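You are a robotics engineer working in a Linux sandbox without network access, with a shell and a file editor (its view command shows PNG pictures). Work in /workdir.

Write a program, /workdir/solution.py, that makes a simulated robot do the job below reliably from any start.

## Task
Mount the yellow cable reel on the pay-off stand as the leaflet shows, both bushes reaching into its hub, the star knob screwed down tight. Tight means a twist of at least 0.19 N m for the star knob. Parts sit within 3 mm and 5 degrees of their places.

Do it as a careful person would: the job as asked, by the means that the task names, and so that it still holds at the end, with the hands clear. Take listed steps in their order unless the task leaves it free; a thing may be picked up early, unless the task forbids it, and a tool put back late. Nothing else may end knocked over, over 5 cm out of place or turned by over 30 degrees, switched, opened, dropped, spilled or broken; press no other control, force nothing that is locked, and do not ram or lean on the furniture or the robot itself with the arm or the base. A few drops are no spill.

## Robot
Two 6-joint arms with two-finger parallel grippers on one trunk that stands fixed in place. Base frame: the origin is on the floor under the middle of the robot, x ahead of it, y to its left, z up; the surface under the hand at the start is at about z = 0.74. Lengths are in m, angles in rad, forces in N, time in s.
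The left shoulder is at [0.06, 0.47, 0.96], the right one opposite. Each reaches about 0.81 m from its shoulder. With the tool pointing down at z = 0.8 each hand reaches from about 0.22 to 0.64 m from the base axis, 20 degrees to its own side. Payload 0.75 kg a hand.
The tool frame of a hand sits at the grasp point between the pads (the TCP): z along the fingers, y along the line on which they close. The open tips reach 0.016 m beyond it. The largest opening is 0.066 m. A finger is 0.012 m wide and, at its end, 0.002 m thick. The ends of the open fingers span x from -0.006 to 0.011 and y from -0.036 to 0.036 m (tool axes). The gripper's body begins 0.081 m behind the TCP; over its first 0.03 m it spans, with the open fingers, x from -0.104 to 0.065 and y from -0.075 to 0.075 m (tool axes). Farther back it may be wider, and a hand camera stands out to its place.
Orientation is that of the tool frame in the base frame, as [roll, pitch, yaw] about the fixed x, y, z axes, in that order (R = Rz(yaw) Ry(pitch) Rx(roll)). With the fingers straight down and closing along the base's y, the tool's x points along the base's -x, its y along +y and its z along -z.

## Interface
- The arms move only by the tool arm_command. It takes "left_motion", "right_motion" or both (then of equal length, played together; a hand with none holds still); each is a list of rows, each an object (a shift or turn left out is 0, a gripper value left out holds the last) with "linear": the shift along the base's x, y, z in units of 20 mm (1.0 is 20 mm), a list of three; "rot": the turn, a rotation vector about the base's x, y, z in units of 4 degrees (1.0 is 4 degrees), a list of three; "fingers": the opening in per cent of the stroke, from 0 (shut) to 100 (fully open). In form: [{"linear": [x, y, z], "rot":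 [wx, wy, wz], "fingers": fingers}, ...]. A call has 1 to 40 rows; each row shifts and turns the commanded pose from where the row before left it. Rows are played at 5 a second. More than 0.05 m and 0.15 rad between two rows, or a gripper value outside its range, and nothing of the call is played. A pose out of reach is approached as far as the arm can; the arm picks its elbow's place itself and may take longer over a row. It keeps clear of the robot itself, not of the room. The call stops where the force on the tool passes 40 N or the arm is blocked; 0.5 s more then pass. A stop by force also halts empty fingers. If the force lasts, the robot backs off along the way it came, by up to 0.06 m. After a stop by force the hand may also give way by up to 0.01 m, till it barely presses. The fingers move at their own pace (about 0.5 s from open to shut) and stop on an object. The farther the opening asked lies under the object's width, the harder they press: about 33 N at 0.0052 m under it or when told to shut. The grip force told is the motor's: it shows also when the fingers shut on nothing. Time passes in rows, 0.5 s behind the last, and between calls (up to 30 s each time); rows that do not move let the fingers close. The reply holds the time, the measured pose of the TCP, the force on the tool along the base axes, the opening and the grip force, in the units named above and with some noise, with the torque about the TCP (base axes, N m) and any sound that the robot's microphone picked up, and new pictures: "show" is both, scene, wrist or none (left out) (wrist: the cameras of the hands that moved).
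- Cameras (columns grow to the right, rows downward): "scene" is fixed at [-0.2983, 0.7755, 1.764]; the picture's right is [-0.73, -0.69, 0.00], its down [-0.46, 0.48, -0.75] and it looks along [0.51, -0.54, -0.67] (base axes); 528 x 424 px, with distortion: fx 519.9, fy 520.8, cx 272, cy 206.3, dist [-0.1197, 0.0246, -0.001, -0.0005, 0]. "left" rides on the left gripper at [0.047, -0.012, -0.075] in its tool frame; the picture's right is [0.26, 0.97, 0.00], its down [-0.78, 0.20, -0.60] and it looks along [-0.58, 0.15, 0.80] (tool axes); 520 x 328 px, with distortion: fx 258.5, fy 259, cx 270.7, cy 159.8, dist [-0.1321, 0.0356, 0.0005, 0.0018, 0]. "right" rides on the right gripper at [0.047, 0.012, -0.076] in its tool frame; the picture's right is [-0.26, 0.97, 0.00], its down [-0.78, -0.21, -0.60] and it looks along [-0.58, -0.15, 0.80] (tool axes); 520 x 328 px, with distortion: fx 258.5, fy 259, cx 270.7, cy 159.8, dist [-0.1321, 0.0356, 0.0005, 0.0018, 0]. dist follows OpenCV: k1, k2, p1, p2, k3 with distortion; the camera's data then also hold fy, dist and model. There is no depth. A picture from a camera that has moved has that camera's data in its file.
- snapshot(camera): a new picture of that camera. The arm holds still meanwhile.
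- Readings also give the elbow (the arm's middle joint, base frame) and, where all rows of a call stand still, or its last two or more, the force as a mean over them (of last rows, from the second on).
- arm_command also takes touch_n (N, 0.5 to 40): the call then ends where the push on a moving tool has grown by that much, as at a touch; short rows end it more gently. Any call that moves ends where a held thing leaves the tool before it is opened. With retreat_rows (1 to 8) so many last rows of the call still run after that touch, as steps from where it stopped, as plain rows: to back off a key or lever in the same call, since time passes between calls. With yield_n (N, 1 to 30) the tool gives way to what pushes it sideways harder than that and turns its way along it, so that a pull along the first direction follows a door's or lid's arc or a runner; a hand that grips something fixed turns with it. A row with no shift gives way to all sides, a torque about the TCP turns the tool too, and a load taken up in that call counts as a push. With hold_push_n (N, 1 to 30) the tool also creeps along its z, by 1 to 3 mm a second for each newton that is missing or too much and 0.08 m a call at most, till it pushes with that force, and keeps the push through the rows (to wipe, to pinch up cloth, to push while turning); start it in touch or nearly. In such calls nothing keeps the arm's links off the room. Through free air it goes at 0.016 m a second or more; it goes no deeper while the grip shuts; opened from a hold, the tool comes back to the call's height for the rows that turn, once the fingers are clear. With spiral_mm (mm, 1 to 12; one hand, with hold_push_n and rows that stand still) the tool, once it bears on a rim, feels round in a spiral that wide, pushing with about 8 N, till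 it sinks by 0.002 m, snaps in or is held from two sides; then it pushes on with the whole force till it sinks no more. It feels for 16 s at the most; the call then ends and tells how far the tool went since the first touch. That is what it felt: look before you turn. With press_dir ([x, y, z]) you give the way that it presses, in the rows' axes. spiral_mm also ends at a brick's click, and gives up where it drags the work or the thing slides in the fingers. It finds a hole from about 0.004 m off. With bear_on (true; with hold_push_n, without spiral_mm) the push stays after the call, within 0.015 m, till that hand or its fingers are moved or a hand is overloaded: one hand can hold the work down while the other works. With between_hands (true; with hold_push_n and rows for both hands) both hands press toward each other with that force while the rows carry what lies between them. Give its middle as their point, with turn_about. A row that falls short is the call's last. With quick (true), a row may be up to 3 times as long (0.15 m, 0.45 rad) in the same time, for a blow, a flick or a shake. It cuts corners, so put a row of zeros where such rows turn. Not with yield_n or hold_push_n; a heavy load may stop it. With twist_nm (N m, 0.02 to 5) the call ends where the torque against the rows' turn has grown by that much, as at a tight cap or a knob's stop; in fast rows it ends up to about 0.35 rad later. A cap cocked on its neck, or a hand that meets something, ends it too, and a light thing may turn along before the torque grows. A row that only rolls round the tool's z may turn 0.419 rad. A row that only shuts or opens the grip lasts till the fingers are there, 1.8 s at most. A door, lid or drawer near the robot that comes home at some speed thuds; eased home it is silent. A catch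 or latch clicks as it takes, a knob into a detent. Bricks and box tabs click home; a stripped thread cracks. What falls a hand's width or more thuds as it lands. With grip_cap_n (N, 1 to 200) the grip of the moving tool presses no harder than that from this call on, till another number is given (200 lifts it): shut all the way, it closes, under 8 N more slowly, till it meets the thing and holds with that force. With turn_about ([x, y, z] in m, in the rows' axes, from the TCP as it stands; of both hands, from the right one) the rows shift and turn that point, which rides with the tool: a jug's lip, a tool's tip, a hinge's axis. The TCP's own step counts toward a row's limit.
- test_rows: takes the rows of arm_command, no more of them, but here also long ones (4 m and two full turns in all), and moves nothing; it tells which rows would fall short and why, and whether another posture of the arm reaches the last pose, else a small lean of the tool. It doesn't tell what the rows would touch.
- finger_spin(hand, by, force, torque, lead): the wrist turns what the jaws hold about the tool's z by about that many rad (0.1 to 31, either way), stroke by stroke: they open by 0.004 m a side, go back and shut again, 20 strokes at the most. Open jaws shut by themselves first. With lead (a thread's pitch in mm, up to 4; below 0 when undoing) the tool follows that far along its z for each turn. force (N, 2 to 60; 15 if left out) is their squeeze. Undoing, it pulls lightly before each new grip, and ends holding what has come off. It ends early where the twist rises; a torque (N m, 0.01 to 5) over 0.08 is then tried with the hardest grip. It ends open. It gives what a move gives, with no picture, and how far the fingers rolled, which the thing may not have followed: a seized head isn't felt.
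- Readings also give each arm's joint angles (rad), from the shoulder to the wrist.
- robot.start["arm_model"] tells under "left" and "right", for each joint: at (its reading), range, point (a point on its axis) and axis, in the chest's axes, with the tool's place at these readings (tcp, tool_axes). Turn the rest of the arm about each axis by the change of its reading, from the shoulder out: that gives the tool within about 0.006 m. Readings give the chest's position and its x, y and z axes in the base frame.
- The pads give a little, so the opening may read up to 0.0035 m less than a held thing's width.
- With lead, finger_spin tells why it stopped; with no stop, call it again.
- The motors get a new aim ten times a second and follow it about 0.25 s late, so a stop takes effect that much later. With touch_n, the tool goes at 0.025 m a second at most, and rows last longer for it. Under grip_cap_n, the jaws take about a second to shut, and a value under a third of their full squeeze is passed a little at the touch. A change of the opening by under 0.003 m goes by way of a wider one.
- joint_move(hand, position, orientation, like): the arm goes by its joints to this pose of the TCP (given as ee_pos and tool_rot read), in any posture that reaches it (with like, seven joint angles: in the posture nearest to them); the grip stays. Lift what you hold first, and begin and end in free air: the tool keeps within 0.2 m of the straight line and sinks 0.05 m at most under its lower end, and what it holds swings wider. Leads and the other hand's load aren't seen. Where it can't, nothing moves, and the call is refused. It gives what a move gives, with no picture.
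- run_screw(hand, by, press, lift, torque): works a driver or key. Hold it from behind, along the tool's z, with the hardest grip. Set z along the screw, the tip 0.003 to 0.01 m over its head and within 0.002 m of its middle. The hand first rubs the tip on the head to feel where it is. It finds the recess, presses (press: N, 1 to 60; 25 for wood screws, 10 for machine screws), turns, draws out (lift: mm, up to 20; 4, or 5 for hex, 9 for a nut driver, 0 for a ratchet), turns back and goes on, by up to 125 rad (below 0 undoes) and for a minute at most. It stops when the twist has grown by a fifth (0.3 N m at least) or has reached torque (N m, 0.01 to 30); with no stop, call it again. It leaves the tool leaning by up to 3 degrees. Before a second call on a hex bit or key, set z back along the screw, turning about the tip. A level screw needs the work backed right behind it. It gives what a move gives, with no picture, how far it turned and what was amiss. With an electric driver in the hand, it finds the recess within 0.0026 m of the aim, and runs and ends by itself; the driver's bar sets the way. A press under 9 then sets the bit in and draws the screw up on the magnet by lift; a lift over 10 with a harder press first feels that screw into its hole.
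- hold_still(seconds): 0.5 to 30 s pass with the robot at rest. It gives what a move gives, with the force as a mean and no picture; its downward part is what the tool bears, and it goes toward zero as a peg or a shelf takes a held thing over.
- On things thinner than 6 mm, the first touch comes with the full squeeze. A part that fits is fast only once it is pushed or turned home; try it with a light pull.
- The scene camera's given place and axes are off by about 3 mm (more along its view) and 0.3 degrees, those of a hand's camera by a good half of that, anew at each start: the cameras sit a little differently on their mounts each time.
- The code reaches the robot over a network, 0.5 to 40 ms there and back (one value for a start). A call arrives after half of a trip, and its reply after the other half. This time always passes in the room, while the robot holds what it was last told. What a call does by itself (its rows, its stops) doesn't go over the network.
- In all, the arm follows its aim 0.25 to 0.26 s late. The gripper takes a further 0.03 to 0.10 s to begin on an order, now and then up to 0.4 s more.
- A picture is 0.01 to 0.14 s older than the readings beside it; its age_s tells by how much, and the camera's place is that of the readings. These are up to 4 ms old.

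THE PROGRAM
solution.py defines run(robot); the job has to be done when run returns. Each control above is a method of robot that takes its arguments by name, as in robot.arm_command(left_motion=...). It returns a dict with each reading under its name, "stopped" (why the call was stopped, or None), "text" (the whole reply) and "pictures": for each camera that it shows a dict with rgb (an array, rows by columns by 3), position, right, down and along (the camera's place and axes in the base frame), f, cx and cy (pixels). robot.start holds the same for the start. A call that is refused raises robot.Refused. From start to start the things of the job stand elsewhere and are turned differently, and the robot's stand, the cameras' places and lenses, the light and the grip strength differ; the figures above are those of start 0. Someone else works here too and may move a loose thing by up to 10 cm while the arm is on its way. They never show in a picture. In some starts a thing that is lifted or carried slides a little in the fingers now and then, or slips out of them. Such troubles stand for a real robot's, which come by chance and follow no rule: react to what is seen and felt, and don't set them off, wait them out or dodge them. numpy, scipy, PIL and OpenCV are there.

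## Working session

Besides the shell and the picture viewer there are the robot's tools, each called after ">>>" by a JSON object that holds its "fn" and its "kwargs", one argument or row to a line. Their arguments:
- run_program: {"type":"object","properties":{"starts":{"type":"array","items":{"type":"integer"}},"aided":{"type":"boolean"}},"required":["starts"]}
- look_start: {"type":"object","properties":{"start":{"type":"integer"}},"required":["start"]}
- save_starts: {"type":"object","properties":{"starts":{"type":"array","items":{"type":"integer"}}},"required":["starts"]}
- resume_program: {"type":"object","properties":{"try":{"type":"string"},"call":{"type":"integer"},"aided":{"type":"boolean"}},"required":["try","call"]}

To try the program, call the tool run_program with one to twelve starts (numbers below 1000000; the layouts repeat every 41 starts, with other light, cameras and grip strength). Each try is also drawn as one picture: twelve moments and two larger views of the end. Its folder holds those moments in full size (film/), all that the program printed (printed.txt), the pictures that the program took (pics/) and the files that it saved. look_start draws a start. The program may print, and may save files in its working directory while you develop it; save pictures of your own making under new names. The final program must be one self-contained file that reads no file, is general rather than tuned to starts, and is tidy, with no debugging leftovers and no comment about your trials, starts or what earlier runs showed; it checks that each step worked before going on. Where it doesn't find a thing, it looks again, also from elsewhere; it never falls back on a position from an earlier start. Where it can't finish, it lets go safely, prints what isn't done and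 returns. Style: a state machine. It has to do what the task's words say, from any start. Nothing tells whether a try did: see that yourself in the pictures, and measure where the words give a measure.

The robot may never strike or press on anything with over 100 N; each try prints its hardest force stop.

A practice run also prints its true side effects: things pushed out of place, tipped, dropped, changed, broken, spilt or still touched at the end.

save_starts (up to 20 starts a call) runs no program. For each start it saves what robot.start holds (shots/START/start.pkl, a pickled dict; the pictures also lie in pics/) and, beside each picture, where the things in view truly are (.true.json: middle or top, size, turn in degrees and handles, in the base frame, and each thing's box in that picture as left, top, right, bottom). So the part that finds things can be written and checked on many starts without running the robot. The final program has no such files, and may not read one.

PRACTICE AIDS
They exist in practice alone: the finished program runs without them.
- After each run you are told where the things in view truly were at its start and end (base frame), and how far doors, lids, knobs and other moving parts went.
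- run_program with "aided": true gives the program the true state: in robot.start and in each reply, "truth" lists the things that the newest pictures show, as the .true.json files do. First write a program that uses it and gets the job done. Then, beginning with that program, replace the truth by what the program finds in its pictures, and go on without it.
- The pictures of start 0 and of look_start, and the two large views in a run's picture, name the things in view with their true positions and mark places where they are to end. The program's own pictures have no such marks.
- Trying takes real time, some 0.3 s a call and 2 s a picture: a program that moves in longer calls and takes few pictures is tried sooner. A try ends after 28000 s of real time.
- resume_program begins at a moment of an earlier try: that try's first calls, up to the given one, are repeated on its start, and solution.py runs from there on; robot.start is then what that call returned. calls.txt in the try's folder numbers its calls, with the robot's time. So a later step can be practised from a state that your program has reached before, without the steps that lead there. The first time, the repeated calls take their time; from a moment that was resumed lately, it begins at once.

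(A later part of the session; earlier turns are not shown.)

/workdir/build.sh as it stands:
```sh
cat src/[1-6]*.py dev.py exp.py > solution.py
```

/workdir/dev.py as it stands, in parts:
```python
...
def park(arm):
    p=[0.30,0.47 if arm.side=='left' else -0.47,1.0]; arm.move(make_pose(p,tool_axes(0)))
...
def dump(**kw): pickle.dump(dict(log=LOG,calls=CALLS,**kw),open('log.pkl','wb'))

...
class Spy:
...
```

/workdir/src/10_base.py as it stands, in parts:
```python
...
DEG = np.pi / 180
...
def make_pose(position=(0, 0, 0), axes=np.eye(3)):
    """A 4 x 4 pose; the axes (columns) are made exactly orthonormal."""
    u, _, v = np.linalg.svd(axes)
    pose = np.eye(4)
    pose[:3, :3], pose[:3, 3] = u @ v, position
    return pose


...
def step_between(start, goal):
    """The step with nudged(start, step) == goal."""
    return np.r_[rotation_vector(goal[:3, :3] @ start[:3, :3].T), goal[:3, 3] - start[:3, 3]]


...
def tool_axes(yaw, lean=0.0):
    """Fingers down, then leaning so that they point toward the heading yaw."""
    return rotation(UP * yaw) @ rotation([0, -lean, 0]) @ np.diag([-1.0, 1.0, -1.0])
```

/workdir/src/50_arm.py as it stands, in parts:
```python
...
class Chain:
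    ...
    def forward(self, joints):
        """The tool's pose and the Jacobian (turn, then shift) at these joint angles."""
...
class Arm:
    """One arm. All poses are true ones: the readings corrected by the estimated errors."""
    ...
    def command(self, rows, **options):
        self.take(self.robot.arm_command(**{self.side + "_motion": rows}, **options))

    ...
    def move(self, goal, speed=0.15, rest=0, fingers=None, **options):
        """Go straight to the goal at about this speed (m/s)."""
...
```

```bash
cd /workdir && cat fr2.py; sed -n '/def run/,$p' runs/007_start0/solution.py | head -50; ls runs/007_start0; python fr2.py runs/007_start0 2>&1 | head -50 | cut -c1-170
```

```text
exec(open('fr1.py').read().split("p,R=rd(st)")[0])
from scipy.optimize import least_squares
p,R=rd(st); qp=ik(p,R,st[h+'_joint angles']); data=[]
for kw,r in rec:
    if h+'_motion' not in kw: continue
    for row in kw[h+'_motion']:
        p=p+np.array(row.get('linear',[0,0,0]))*.02; R=Rot.from_rotvec(np.radians(4)*np.array(row.get('rot',[0,0,0]))).as_matrix()@R
    pm,Rm=rd(r); q=ik(pm,Rm,r[h+'_joint angles']); f,F,ax,pt=fk(h,q); J=np.vstack([ax.T,np.cross(ax,f-pt).T])
    data.append((np.delete(q-qp,2),J,np.r_[Rot.from_matrix(R@Rm.T).as_rotvec(),p-pm],Rm,J.T@np.r_[r[h+'_torque'],r[h+'_ft_force']],len(kw[h+'_motion']),r['t'])); qp=q
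E=lambda z:np.degrees([np.linalg.solve(d[1],d[2]+np.r_[d[3]@z[:3],z[3:6]]) for d in data])
dq=np.degrees([d[0] for d in data]); s=np.sign(dq)*(abs(dq)>.3)
z=least_squares(lambda z:np.r_[((E(z)-s*z[6:12]-z[12:])*abs(s)).ravel(),z[12:]*[3,.1,.1,1,1,1]],np.zeros(18),loss='soft_l1',f_scale=.1).x
print(np.degrees(z[:3]).round(2),(z[3:6]*1e3).round(1),z[6:12].round(2),z[12:].round(2))
e=E(z)
for k in range(0,45): print(data[k][5],dq[k].round(1),e[k].round(2),data[k][4].round(2))
def run(robot):
    L=Arm(robot,'left'); R=Arm(robot,'right'); rng=np.random.default_rng(1)
    rec=[]; orig=robot.arm_command
    def ac(**kw):
        r=orig(**kw); rec.append((kw,{k:v for k,v in r.items() if k not in('pictures','text','truth')})); return r
    class W: 
        arm_command=staticmethod(ac)
    L.robot=R.robot=W
    L.go([0.25,0.5,1.0],DOWN,say=False)
    for c in ([0.33,-0.25,0.85],[0.38,-0.05,0.97],[0.45,-0.3,0.85]):
        p=np.array(c); R.go(p,ori('right',p,15),say=False)
        for k in range(16):
            sc=(1,0.3)[k%2]
            R.go(p+rng.uniform(-.025,.025,3)*sc,ori('right',p,15+sc*rng.uniform(-8,8),sc*rng.uniform(-8,8),sc*rng.uniform(-8,8)),step=(0.03,0.008)[k//2%2],hold=0,say=False)
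            if k%4==0: R.rows([{}]*3)
    pickle.dump((robot.start,rec),open('log.pkl','wb'))
calls.txt
film.png
log.pkl
printed.txt
solution.py
[-0.88 -1.14 -0.  ] [-0.2 -1.6 12.8] [0.1  0.73 0.55 0.31 0.31 0.21] [ 0.01 -1.61 -0.13 -0.13  0.04 -0.  ]
13 [-23.4 -24.2  80.8   2.  -72.2 -64.2] [-0.32 -1.56  0.47  0.1  -0.38 -0.22] [-0.33 -0.2  -1.15 -0.17 -0.46 -0.06]
2 [  5.3   3.4   3.3 -16.1 -13.9  23.3] [ 0.06 -0.88  0.38 -0.75 -0.31  0.53] [-0.08 -0.94 -1.06 -0.02 -0.24  0.03]
3 [ 0.1  0.1  0.1 -0.8 -0.2  0.5] [-0.03 -0.94  0.27  0.05 -0.09  0.04] [ 0.05 -1.1  -1.11  0.01 -0.26  0.03]
2 [ -5.7  -0.1  -4.9  16.3  15.5 -24.6] [-0.27 -2.1  -0.54  0.09  0.69 -0.22] [-0.06  1.37  0.88 -0.05 -0.02 -0.01]
3 [ 5.8 -0.1 -0.  -9.5 -1.6 20.5] [ 0.09 -1.77  0.15 -0.84 -0.4   0.84] [-0.07  0.67  0.25  0.06  0.05  0.04]
3 [ -6.2  -2.7   1.3  12.9   0.4 -22.5] [-0.3  -2.27  0.6   0.35  0.02 -0.45] [ 0.31  0.06 -1.51  0.04 -0.96 -0.07]
2 [-3.6  4.1 -6.4  7.4  5.  -4.1] [-0.13 -0.79 -0.63  0.22  0.38 -0.01] [ 0.21  0.41  1.65 -0.1   0.71 -0.04]
3 [ 0.   0.2 -0.2  0.1  0.  -0. ] [-0.16 -0.96 -0.43  0.14  0.35  0.03] [ 0.2   0.17  1.71 -0.08  0.8  -0.01]
2 [ 2.3 -4.   7.5 -5.9 -7.5  1.2] [ 0.03 -2.15  0.6  -0.11 -0.16 -0.12] [-0.41  0.13 -1.29 -0.04 -0.64  0.02]
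4 [ 1.6  0.  -1.3  3.3  9.  -2.9] [ 0.18 -1.17 -0.47 -0.01  0.4   0.27] [-0.15  0.53  1.77 -0.2   0.68 -0.02]
4 [ 0.  -0.1 -0.  -6.2 -6.7  6.7] [-0.22 -1.81  0.25 -0.37 -0.12  0.44] [-0.08  0.19 -1.27  0.07 -0.63  0.06]
2 [ 3.7 -3.1  4.2  0.8 -6.4  7.9] [-0.1  -2.12  0.56  0.06 -0.28  0.02] [-0.13 -0.02 -1.63 -0.02 -0.75 -0.01]
3 [-0.  -0.   0.1  0.  -0.  -0. ] [-0.09 -2.09  0.5   0.05 -0.24  0.04] [-0.27  0.33 -1.62 -0.05 -0.81 -0.01]
2 [-3.5  0.  -0.  -1.8  3.  -7.9] [-0.08 -1.46 -0.47 -0.5   0.14  0.21] [-0.12  0.52  0.88  0.05  0.26  0.07]
3 [-0.4 -2.5  3.1 -5.5 -2.7  0.5] [-0.13 -1.99  0.31 -0.23 -0.04  0.18] [ 0.08  0.31 -1.61  0.01 -0.82  0.01]
4 [ 2.5  3.2 -3.9  0.5  1.8  9. ] [ 0.19 -1.1  -0.5  -0.45  0.51  0.52] [-0.3   0.49  1.88 -0.05  0.79  0.01]
3 [ -7.8   7.8 -12.1  14.   16.4 -22.9] [-0.02 -0.98 -0.73 -0.2   0.66  0.43] [ 0.24  0.38  1.72 -0.1   0.81 -0.04]
3 [-0.1  0.1 -0.2  0.3  0.2 -0.2] [ 0.07 -1.06 -0.53 -0.49  0.47  0.6 ] [ 0.15  0.13  1.1  -0.11  0.53 -0.05]
2 [  7.3  -2.9   5.8 -13.7  -9.9  19.1] [ 0.44 -2.27  0.7  -1.23 -0.58  1.27] [ 0.35 -0.09 -1.67  0.15 -0.81  0.04]
5 [-3.1 -2.7 -0.3 -2.7  6.   1.6] [ 0.02 -2.06 -0.43 -0.74  0.29  0.64] [-0.18  0.72  0.64  0.05 -0.02  0.05]
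4 [ 1.6  0.1  1.8  2.8 -6.3 -0.6] [ 0.25 -0.9   0.43 -0.11 -0.45  0.13] [ 0.   -0.86 -1.1  -0.06 -0.24 -0.03]
10 [ 14.7  20.5 -53.    1.8  31.9  -1.9] [-0.13 -0.92 -0.56 -0.   -0.01 -0.21] [ 0.55  1.01  2.43  0.18  1.37 -0.  ]
1 [ 2.4 -2.2  5.6 -1.  -6.5  0.2] [-0.24 -2.41  0.14 -0.31 -0.28  0.16] [ 0.32  0.31 -1.71  0.12 -1.33 -0.01]
3 [-0.1 -0.2  0.3  0.  -0.2 -0.1] [-0.18 -2.2  -0.18 -0.33 -0.12  0.22] [ 0.19 -0.24 -2.82  0.07 -1.89 -0.  ]
2 [-2.5  1.9 -9.  -0.4  9.1  0.3] [-0.08 -0.3  -1.83 -0.46  0.91  0.05] [0.18 0.56 2.29 0.15 1.52 0.02]
5 [-4.8  7.4 -8.7  5.6  9.1 -2.3] [ 0.03 -0.98 -0.5  -0.21 -0.12  0.14] [-0.13  1.16  2.61 -0.19  1.63 -0.  ]
4 [  3.9  -6.   10.6  -3.8 -10.4  -0.2] [ 0.09 -2.52  0.4  -0.37 -0.58  0.44] [-0.11  0.05 -2.3   0.02 -1.74  0.01]
2 [ 2.5  2.  -9.4 -3.4  6.9  5.1] [ 0.09 -0.55 -1.03 -0.32  0.17  0.36] [0.05 1.05 2.67 0.17 1.72 0.01]
3 [-0.   0.1 -0.3  0.   0.3  0.3] [ 0.12 -0.66 -0.76 -0.38 -0.12  0.09] [0.09 0.93 2.3  0.14 1.47 0.01]
2 [-1.3 -2.6 10.7  2.6 -7.3 -2.2] [-0.11 -2.48  0.45  0.16 -0.52 -0.16] [-0.22 -0.52 -2.87 -0.15 -1.96 -0.04]
6 [ -4.5   0.6  -5.9  10.   -0.4 -10.2] [-0.23 -0.8  -0.95  0.26 -0.04 -0.39] [ 0.17  0.51  1.78 -0.14  1.38 -0.05]
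5 [  4.6  -0.2   4.2 -11.5  -0.4  11.2] [ 0.02 -1.55  0.32 -0.55 -0.21  0.02] [-0.13 -0.67 -1.4  -0.02 -0.76  0.01]
1 [ 3.1 -0.2  3.8 -5.8 -5.9  4.3] [-0.2  -2.45  0.28 -0.49 -0.45 -0.05] [ 0.75 -0.31 -2.45  0.18 -1.67  0.02]
3 [-0.  -0.1  0.2 -0.2 -0.2  0.1] [-0.18 -2.37  0.13 -0.33 -0.22 -0.15] [ 0.73  0.02 -2.09  0.19 -1.52  0.02]
2 [-4.8 -1.1 -1.   8.5  3.7 -6.1] [-0.03 -2.5  -0.71  0.25  0.19 -0.4 ] [-0.06  1.17  0.69 -0.09 -0.04 -0.04]
4 [-0.6 -5.2  9.2  9.  -8.2 -6.6] [-0.15 -2.55  0.56  0.23 -0.71 -0.01] [-0.13 -0.16 -2.15  0.03 -1.33 -0.03]
3 [  0.6   5.2 -12.5  -6.4  12.5   4. ] [ 0.27 -0.98 -0.6  -0.64 -0.    0.53] [0.27 0.98 2.57 0.07 1.56 0.04]
1 [ 5.3  3.8 -7.4 -5.5  5.7  3.8] [-0.21 -0.78 -1.1  -0.58  0.67  0.34] [ 0.24  1.05  2.47  0.14  1.57 -0.  ]
3 [-0.2  0.2 -0.3 -0.2  0.3  0. ] [-0.04 -0.95 -0.78 -0.4   0.34  0.3 ] [-0.37  1.13  2.63 -0.02  1.64  0.  ]
2 [-3.7 -2.1  8.9  1.4 -7.7 -2.9] [ 0.02 -2.85  0.88  0.23 -0.72 -0.31] [ 0.04  0.01 -2.37 -0.02 -1.81 -0.02]
2 [  0.8  -3.9   7.7  -6.  -10.8  12.7] [ 0.27 -2.53  0.4  -0.95 -0.39  0.89] [ 0.66  0.12 -2.17  0.18 -1.54  0.01]
3 [ -2.3   0.7  -7.7   8.2  11.2 -14.3] [-0.1  -1.   -0.62  0.2   0.08 -0.36] [-0.17  0.67  2.46 -0.15  1.58 -0.03]
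12 [-28.   -8.1  39.2  -0.6 -30.3   1.9] [ 0.1  -0.95  0.03 -0.28  0.06  0.24] [ 0.48 -1.21 -1.22  0.03 -0.29 -0.07]
2 [ 2.8  4.1  0.4 -3.3 -3.1  7.8] [ 0.09 -0.95  0.08 -0.35  0.34  0.06] [-0.17 -1.09 -1.19 -0.08 -0.3  -0.02]
3 [-0.   0.1 -0.   0.   0.1 -0. ] [ 0.1  -1.03  0.13 -0.38  0.25  0.1 ] [-0.22 -1.23 -1.11  0.   -0.21  0.06]
```

```bash
cd /workdir && cp exp.py exp_stack.py && cat > exp.py <<'E'
def run(robot):
    robot=Spy(robot); a=Arm(robot,'right'); L=Arm(robot,'left'); park(L)
    a.move(make_pose([.44,-.09,.93],tool_axes(45*DEG))); a.command([{}]*4)
    q0=a.joints.copy(); qc=q0.copy()
    for j,st in ((3,.3),(5,.3),(4,.3),(0,.15),(2,.45),(1,.6)):
        out=[]
        for s in [1]*4+[-1]*8+[1]*4+[0]:
            A=a.chain.forward(qc)[0]; qc[j]+=s*st*DEG; e=step_between(A,a.chain.forward(qc)[0])
            a.command([{'linear':(e[3:]/.02).tolist(),'rot':(e[:3]/4/DEG).tolist()},{},{}])
            out.append(np.r_[(qc-q0)[j],a.joints-q0]/DEG)
        print('joint',j)
        for r in np.array(out).T: print(' '.join('%5.2f'%v for v in r))
    dump()
E
sh build.sh
```

```text
(no output)
```

>>> {"fn": "run_program", "kwargs": {
  "starts": [16],
  "aided": true
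}}

```text
start 16: the program ran to its end; ended at 124 s after 105 calls; force stops 0; side effects: none; picture: runs/014_start16/film.png
truly, at the start (base frame, m): cork brake disc middle [0.318, -0.091, 0.744], turned 145.0 degrees; flanged bush middle [0.364, -0.21, 0.752], turned 118.0 degrees; yellow cable reel middle [0.503, 0.22, 0.773], turned 104.0 degrees; flanged bush middle [0.562, -0.182, 0.752], turned -67.0 degrees; brake spring middle [0.42, -0.375, 0.751], turned 136.0 degrees; star knob middle [0.508, -0.278, 0.752], turned -96.0 degrees
truly, at the end (base frame, m): cork brake disc middle [0.318, -0.091, 0.744], turned 145.0 degrees; flanged bush middle [0.364, -0.21, 0.752], turned 118.0 degrees; yellow cable reel middle [0.503, 0.22, 0.773], turned 104.0 degrees; flanged bush middle [0.562, -0.182, 0.752], turned -67.0 degrees; brake spring middle [0.42, -0.375, 0.751], turned 136.0 degrees; star knob middle [0.508, -0.278, 0.752], turned -96.0 degrees; pay-off leaflet middle [0.749, 0.003, 0.873], turned -91.0 degrees
.05  0.31  0.61  0.51  0.35
-0.01 -0.06 -0.07 -0.08  0.05  0.05 -0.06  0.06  0.06  0.06 -0.06 -0.05 -0.05 -0.06 -0.06 -0.06 -0.06
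-0.35  0.04  0.37  0.66  1.00  0.75  0.21 -0.12 -0.49 -0.52 -0.72 -1.43 -1.49 -1.10 -0.86 -0.79 -0.70
-0.63 -0.18 -0.25 -0.35 -0.16 -0.19 -0.20 -0.16 -0.19 -0.19 -0.24 -0.21 -0.22 -0.25 -0.24 -0.24 -0.24
joint 0
 0.15  0.30  0.45  0.60  0.45  0.30  0.15  0.00 -0.15 -0.30 -0.45 -0.60 -0.45 -0.30 -0.15  0.00  0.00
-0.00  0.14  0.30  0.46  0.46  0.44  0.24  0.06 -0.05 -0.18 -0.32 -0.52 -0.52 -0.46 -0.18 -0.15 -0.14
 0.28  0.33  0.29  0.30  0.30  0.30  0.34  0.37  0.30  0.41  0.38  0.43  0.36  0.31  0.41  0.36  0.38
 0.38  0.30 -0.04 -0.11 -0.12 -0.12  0.16  0.11  0.25  0.01  0.05 -0.20 -0.11 -0.06  0.08  0.12  0.05
-0.06 -0.06 -0.06 -0.06 -0.06 -0.00  0.06  0.17  0.17  0.17  0.17  0.17  0.17  0.17  0.06  0.06  0.05
-0.71 -0.63 -0.19 -0.14 -0.12 -0.12 -0.55 -0.48 -0.54 -0.42 -0.25  0.06 -0.08 -0.07 -0.31 -0.31 -0.26
-0.23 -0.15 -0.21 -0.11 -0.11 -0.25 -0.28 -0.25 -0.30 -0.43 -0.28 -0.24 -0.24 -0.18 -0.07 -0.04 -0.15
joint 2
 0.45  0.90  1.35  1.80  1.35  0.90  0.45  0.00 -0.45 -0.90 -1.35 -1.80 -1.35 -0.90 -0.45  0.00  0.00
-0.11 -0.13 -0.11 -0.10 -0.11 -0.09 -0.10 -0.09 -0.11 -0.10 -0.10 -0.12 -0.11 -0.08 -0.09 -0.06 -0.05
 0.48  0.48  0.39  0.42  0.40  0.42  0.33  0.36  0.43  0.42  0.35  0.32  0.27  0.38  0.40  0.41  0.39
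 0.31  0.68  1.07  1.62  1.49  0.99  0.72  0.04 -0.39 -1.34 -1.51 -1.52 -1.35 -1.35 -0.82  0.01  0.03
 0.05  0.05 -0.01 -0.01  0.15  0.16  0.16  0.17  0.17  0.06 -0.05  0.01  0.01 -0.10  0.06 -0.06 -0.06
-0.33 -0.41 -0.49 -0.50 -0.10 -0.04 -0.19 -0.11 -0.26  0.24  0.13 -0.46 -0.58 -0.46 -0.38 -0.47 -0.47
-0.23 -0.25 -0.23 -0.16 -0.24 -0.21 -0.23 -0.22 -0.25 -0.22 -0.21 -0.24 -0.23 -0.18 -0.21 -0.17 -0.17
joint 1
 0.60  1.20  1.80  2.40  1.80  1.20  0.60  0.00 -0.60 -1.20 -1.80 -2.40 -1.80 -1.20 -0.60  0.00  0.00
-0.07 -0.06 -0.04 -0.03 -0.04 -0.05 -0.05 -0.05 -0.04 -0.05 -0.05 -0.05 -0.05 -0.02 -0.06 -0.07 -0.07
 0.46  0.92  1.77  2.00  1.99  2.05  1.98  1.58  0.89  0.38 -0.13 -0.86 -0.85 -0.84 -0.74 -0.10 -0.10
-0.05 -0.13  0.03 -0.03  0.07 -0.08 -0.02  0.07 -0.13 -0.17 -0.07  0.00 -0.02 -0.01  0.17  0.04  0.06
-0.06  0.05  0.16  0.05  0.05  0.04  0.16  0.05  0.05  0.06 -0.06 -0.05 -0.05  0.06  0.07  0.06  0.06
-0.23 -0.22 -0.30 -0.42 -0.40 -0.13 -0.40 -0.39 -0.42 -0.32 -0.14 -0.29 -0.38 -0.30 -0.58 -0.46 -0.48
-0.18 -0.18 -0.17 -0.10 -0.10 -0.16 -0.18 -0.17 -0.16 -0.17 -0.11 -0.16 -0.16 -0.15 -0.19 -0.20 -0.20
```

```bash
head -17 /workdir/runs/014_start16/printed.txt
```

```text
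joint 3
 0.30  0.60  0.90  1.20  0.90  0.60  0.30  0.00 -0.30 -0.60 -0.90 -1.20 -0.90 -0.60 -0.30  0.00  0.00
 0.00 -0.00  0.01  0.03  0.02  0.01 -0.00 -0.01 -0.01 -0.01  0.01 -0.01  0.02  0.00 -0.05 -0.05 -0.05
 0.04  0.01  0.04  0.04  0.08  0.15  0.13  0.10  0.10  0.13  0.18  0.17  0.20  0.17  0.26  0.22  0.25
-0.08 -0.01 -0.02  0.04 -0.03 -0.19 -0.14 -0.02  0.02 -0.05 -0.00  0.03 -0.00  0.00 -0.16 -0.09 -0.17
-0.00  0.58  0.58  0.86  0.86  0.58  0.58  0.29 -0.23 -0.23 -0.64 -1.16 -0.88 -0.82 -0.12 -0.12 -0.12
 0.05 -0.11 -0.24 -0.18 -0.15 -0.07 -0.11 -0.42 -0.34 -0.31 -0.59 -0.43 -0.32 -0.12 -0.21 -0.19 -0.14
 0.00 -0.05 -0.04 -0.04 -0.05 -0.04 -0.05 -0.04  0.00  0.00 -0.34 -0.42 -0.42 -0.45 -0.45 -0.44 -0.44
joint 5
 0.30  0.60  0.90  1.20  0.90  0.60  0.30 -0.00 -0.30 -0.60 -0.90 -1.20 -0.90 -0.60 -0.30 -0.00 -0.00
 0.01  0.01  0.01  0.01  0.01  0.01  0.00  0.02  0.02 -0.01  0.02  0.02  0.02  0.02  0.02  0.01  0.01
 0.31  0.27  0.32  0.31  0.27  0.27  0.26  0.35  0.37  0.35  0.35  0.35  0.35  0.33  0.33  0.25  0.32
-0.27 -0.18 -0.26 -0.21 -0.14 -0.13 -0.10 -0.25 -0.30 -0.27 -0.27 -0.27 -0.26 -0.22 -0.22 -0.02 -0.13
-0.06 -0.05 -0.05 -0.05 -0.05 -0.05  0.00 -0.06 -0.06 -0.00 -0.06 -0.07 -0.07 -0.06 -0.06 -0.00 -0.01
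-0.44 -0.49 -0.41 -0.44 -0.47 -0.49 -0.50 -0.33 -0.30 -0.31 -0.31 -0.30 -0.32 -0.34 -0.34 -0.45 -0.30
-0.22  0.18  0.58  0.59  0.59  0.42  0.05 -0.21 -0.20 -0.52 -0.90 -1.18 -1.18 -0.89 -0.89 -0.62 -0.62
joint 4
```

```bash
cd /workdir; ls; wc -l src/*.py dev.py exp*.py; cat src/10_base.py src/20_view.py
```

```text
build.sh
cal1.pkl
cal1.py
cal2.py
cal3.py
d1.py
d2.py
d3.py
d4.py
dev.py
dims.py
exp.py
exp_stack.py
fin1.py
fin2.py
fr1.py
fr2.py
fr3.py
fr4.py
geo.py
lay.pkl
lay.py
lib0.py
mont.py
pics
runs
shots
solution.py
src
start0
t2.py
t3.py
t4.py
t5.py
t6.py
t7.py
t8.py
t_core.py
tl.py
view
   85 src/10_base.py
  182 src/20_view.py
  178 src/30_shapes.py
   92 src/40_find.py
  191 src/50_arm.py
  119 src/60_plan.py
   75 dev.py
   13 exp.py
   68 exp_stack.py
 1003 total
import cv2
import numpy as np
from scipy.ndimage import gaussian_filter1d

MM = 1e-3
DEG = np.pi / 180
UP = np.array([0.0, 0.0, 1.0])
TABLE_Z = 0.74


# ---------------------------------------------------------------- poses

def rotation(vector):
    return cv2.Rodrigues(np.asarray(vector, float))[0]


def rotation_vector(matrix):
    skew = 0.5 * (matrix - matrix.T)[[2, 0, 1], [1, 2, 0]]
    sine, cosine = np.linalg.norm(skew), 0.5 * (np.trace(matrix) - 1)
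    if cosine < -0.99:
        return cv2.Rodrigues(np.ascontiguousarray(matrix))[0].ravel()
    return skew * np.arctan2(sine, cosine) / max(sine, 1e-12)


def make_pose(position=(0, 0, 0), axes=np.eye(3)):
    """A 4 x 4 pose; the axes (columns) are made exactly orthonormal."""
    u, _, v = np.linalg.svd(axes)
    pose = np.eye(4)
    pose[:3, :3], pose[:3, 3] = u @ v, position
    return pose


def upright(position, yaw=0.0):
    return make_pose(position, rotation(UP * yaw))


def inverse(pose):
    return np.linalg.inv(pose)


def apply(pose, points):
    return np.asarray(points) @ pose[:3, :3].T + pose[:3, 3]


def nudged(pose, step):
    """The pose turned by step[:3] about its own origin and shifted by step[3:]."""
    out = pose.copy()
    out[:3, :3] = rotation(step[:3]) @ pose[:3, :3]
    out[:3, 3] += step[3:]
    return out


def raised(pose, height):
    return nudged(pose, np.r_[0, 0, 0, 0, 0, height])


def step_between(start, goal):
    """The step with nudged(start, step) == goal."""
    return np.r_[rotation_vector(goal[:3, :3] @ start[:3, :3].T), goal[:3, 3] - start[:3, 3]]


def yaw_of(pose):
    return np.arctan2(pose[1, 0], pose[0, 0])


def tilt_of(pose):
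    return np.arccos(np.clip(pose[2, 2], -1, 1))


def wrapped(angle, period=2 * np.pi):
    return (angle + period / 2) % period - period / 2


def heading(angle):
    return np.stack([np.cos(angle), np.sin(angle), 0 * angle], -1)


def level_distance(a, b):
    return np.linalg.norm((np.asarray(a)[..., :2] - np.asarray(b)[..., :2]), axis=-1)


def tool_axes(yaw, lean=0.0):
    """Fingers down, then leaning so that they point toward the heading yaw."""
    return rotation(UP * yaw) @ rotation([0, -lean, 0]) @ np.diag([-1.0, 1.0, -1.0])


# ---------------------------------------------------------------- pictures

def camera_pose(picture):
    axes = np.array([picture["right"], picture["down"], picture["along"]], float).T
    return make_pose(picture["position"], axes)


class View:
    """A picture with the pose of its camera and, on a hand, of the fingers in it."""

    def __init__(self, picture, pose, tool=None, opening=0.0):
        self.rgb = np.asarray(picture["rgb"], np.float32)
        self.focal = np.array([picture["f"], picture.get("fy", picture["f"])])
        self.centre = np.array([picture["cx"], picture["cy"]])
        self.dist = np.array(picture.get("dist", np.zeros(5)), float)
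        self.size = np.array(self.rgb.shape[1::-1])
        self.pose, self.tool, self.opening = pose, tool, opening
        self.slope_maps = {}

    @property
    def eye(self):
        return self.pose[:3, 3]

    def project(self, points):
        """Pixels of base-frame points; those behind or far beside the lens land outside."""
        local = (points - self.eye) @ self.pose[:3, :3]
        depth = np.maximum(local[..., 2], 1e-4)
        x, y = np.clip(local[..., 0] / depth, -2, 2), np.clip(local[..., 1] / depth, -2, 2)
        k1, k2, p1, p2, k3 = self.dist
        r = x * x + y * y
        gain = 1 + r * (k1 + r * (k2 + r * k3))
        bent = np.stack([x * gain + 2 * p1 * x * y + p2 * (r + 2 * x * x),
                         y * gain + 2 * p2 * x * y + p1 * (r + 2 * y * y)], -1)
        return bent * self.focal + self.centre

    def shows(self, points, margin=2 * MM):
        """Which points lie inside the picture and are not behind the hand's own fingers."""
        pixels = self.project(points)
        seen = np.all((pixels > 3) & (pixels < self.size - 4), -1)
        if self.tool is not None:
            to_tool = inverse(self.tool)
            seen &= ~behind_fingers(apply(to_tool, self.eye), apply(to_tool, points),
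                                    self.opening, margin)
        return seen

    def colours(self, pixels):
        """Interpolated colours at a 2-D array of pixels."""
        return cv2.remap(self.rgb, pixels.astype(np.float32), None, cv2.INTER_LINEAR,
                         borderMode=cv2.BORDER_REPLICATE)

    def normals(self, points, tangents):
        """Pixels of outline points, and unit vectors along and across the outline there."""
        pixels = self.project(points)
        along = self.project(points + tangents * 0.1 * MM) - pixels
        along /= np.maximum(np.linalg.norm(along, axis=-1, keepdims=True), 1e-9)
        return pixels, along, along[..., ::-1] * [-1, 1]

    def strengths(self, pixels, across, signal, blur):
        """How sharply the colour changes across an outline, at a 2-D array of pixels."""
        if blur not in self.slope_maps:
            smooth = cv2.GaussianBlur(self.rgb, (0, 0), blur)
            level = (smooth.mean(2, keepdims=True) + 30) / blur
            self.slope_maps[blur] = [np.gradient(smooth, axis=axis) / level for axis in (1, 0)]
        pixels = pixels.astype(np.float32)
        slope = sum(cv2.remap(slopes, pixels, None, cv2.INTER_LINEAR) * across[:, [k]].astype(np.float32)
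                    for k, slopes in enumerate(self.slope_maps[blur]))
        return np.where(signal.any(1), -np.einsum("npc,pc->np", slope, signal),
                        np.sqrt(np.einsum("npc,npc->np", slope, slope) / 3))

    def edges(self, points, tangents, span, signal):
        """Search across the outline, span pixels each way: edge pixels, normals, strengths.

        signal holds for each point the weights of the colour mix that falls toward the
        outside of the outline; with all three zero any change of colour counts.
        """
        pixels, along, across = self.normals(points, tangents)
        offsets = np.arange(-span - 2, span + 2.01, 0.5)
        line = pixels[:, None] + offsets[:, None] * across[:, None]
        profile = sum(self.colours(line + k * along[:, None]) for k in (-1, 0, 1)) / 3
        slope = gaussian_filter1d(profile, 1.4, axis=1, order=1) * 2
        strength = np.where(signal.any(1)[:, None], -(slope * signal[:, None]).sum(2),
                            np.linalg.norm(slope, axis=2) / np.sqrt(3))
        peaks = (strength >= np.roll(strength, 1, 1)) & (strength > np.roll(strength, -1, 1))
        merit = np.maximum(strength, 0) ** 0.7 * peaks * (1 - 0.6 * (offsets / (span + 1)) ** 2)
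        best = merit[:, 3:-3].argmax(1) + 3
        row = np.arange(len(best))
        a, b, c = (strength[row, best + k] for k in (-1, 0, 1))
        found = offsets[best] + 0.5 * np.clip((a - c) / (2 * (a - 2 * b + c) - 1e-9), -1, 1)
        contrast = b * peaks[row, best] / (profile[row, best].mean(1) + 30)
        return pixels + found[:, None] * across, across, contrast


# A finger as a convex wedge: rows (normal, offset) in the tool frame, y from its inner face.
FINGER_WEDGE = np.array([[0, -1, 0, 0.0], [0, 0, 1, 16 * MM], [-0.965, 0, 0.262, 5.3 * MM],
                         [0.950, 0, 0.313, 13.5 * MM], [0, 0.925, 0.38, 8.7 * MM]])


def behind_fingers(eye, points, opening, margin):
    """Whether the lines of sight from eye to the points (tool frame) pass through a finger."""
    hidden = np.zeros(points.shape[:-1], bool)
    for side in (1, -1):
        start = eye * [1, side, 1] - [0, opening / 2, 0]
        sight = (points - eye) * [1, side, 1]
        room = FINGER_WEDGE[:, 3] + margin - FINGER_WEDGE[:, :3] @ start
        rate = sight @ FINGER_WEDGE[:, :3].T
        limit = room / np.where(np.abs(rate) < 1e-9, 1e-9, rate)
        enter = np.where(rate < 0, limit, 0).max(-1)
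        leave = np.where(rate >= 0, limit, 1).min(-1)
        hidden |= np.maximum(enter, 0) < np.minimum(leave, 1)
    return hidden


class Fit:
    """Where an outline lies in a picture, how sure that is, and how much of it has edges."""

    def __init__(self, pose, information=np.zeros((6, 6)), support=0.0, count=0):
        self.pose, self.information, self.support, self.count = pose, information, support, count

    @property
    def position(self):
        return self.pose[:3, 3]


def align(view, shape, guess, spread, spans=(6, 4, 2.5, 1.5, 1.5), hidden=None):
    """Pull a shape's outline onto the picture's edges.

    spread is how far the six parts of the pose may be expected to lie from the guess;
    hidden(points) tells outline points that other things cover.
    """
    prior = np.diag(1 / np.asarray(spread, float) ** 2)
    pose = guess
    for span in spans:
        local, tangents, signal = shape.outline(apply(inverse(pose), view.eye))
        seen = view.shows(apply(pose, local), shape.margin)
        if hidden is not None:
            seen &= ~hidden(apply(pose, local))
        if seen.sum() < 8:
            return Fit(guess)
        local = local[seen]
        found, across, contrast = view.edges(apply(pose, local), tangents[seen] @ pose[:3, :3].T,
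                                             span, signal[seen])
        trust = np.clip(contrast / shape.contrast - 0.5, 0, 1)

        def misses(place):
            return ((view.project(apply(place, local)) - found) * across).sum(1)

        miss = misses(pose)
        slopes = np.array([misses(nudged(pose, e * 1e-6)) - miss for e in np.eye(6)]).T / 1e-6
        step, offset = np.zeros(6), step_between(guess, pose)
        for scale in np.array([1.0, 0.6, 0.4, 0.3, 0.3]) * span:
            weight = trust / (1 + ((miss + slopes @ step) / scale) ** 2) ** 2 / max(span / 3, 0.7) ** 2
            information = slopes.T @ (slopes * weight[:, None])
            step = -np.linalg.solve(information + prior, slopes.T @ (weight * miss) + prior @ offset)
        pose = nudged(pose, step)
    hits = trust * (np.abs(misses(pose)) < 1.0)
    return Fit(pose, information, hits.mean(), hits.sum())



def search(view, shape, guess, reach, hidden=None):
    """The pose, shifted in its own level plane by up to reach, whose outline meets most edges."""
    pixel = np.linalg.norm(guess[:3, 3] - view.eye) / view.focal[0]
    step = max(pixel, reach / 14)
    blur = round(max(0.8, 0.6 * step / pixel), 1)
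    offsets = np.arange(-reach, reach + step / 2, step)
    shifts = np.stack(np.meshgrid(offsets, offsets, [0.0]), -1).reshape(-1, 3) @ guess[:3, :3].T
    best = (-np.inf, guess)
    for yaw in np.arange(0, shape.symmetry + 1e-9, 10 * DEG)[:6]:
        pose = guess @ upright([0, 0, 0], yaw)
        local, tangents, signal = shape.outline(apply(inverse(pose), view.eye))
        points = apply(pose, local)
        seen = view.shows(points) if hidden is None else view.shows(points) & ~hidden(points)
        if seen.sum() < 8:
            continue
        across = view.normals(points[seen], tangents[seen] @ pose[:3, :3].T)[2]
        pixels = view.project(points[seen] + shifts[:, None])
        strength = np.maximum(view.strengths(pixels, across, signal[seen], blur), 0)
        score = (strength / (strength + shape.contrast)).mean(1)
        if score.max() > best[0]:
            best = (score.max(), nudged(pose, np.r_[0, 0, 0, shifts[score.argmax()]]))
    return best[1]
```

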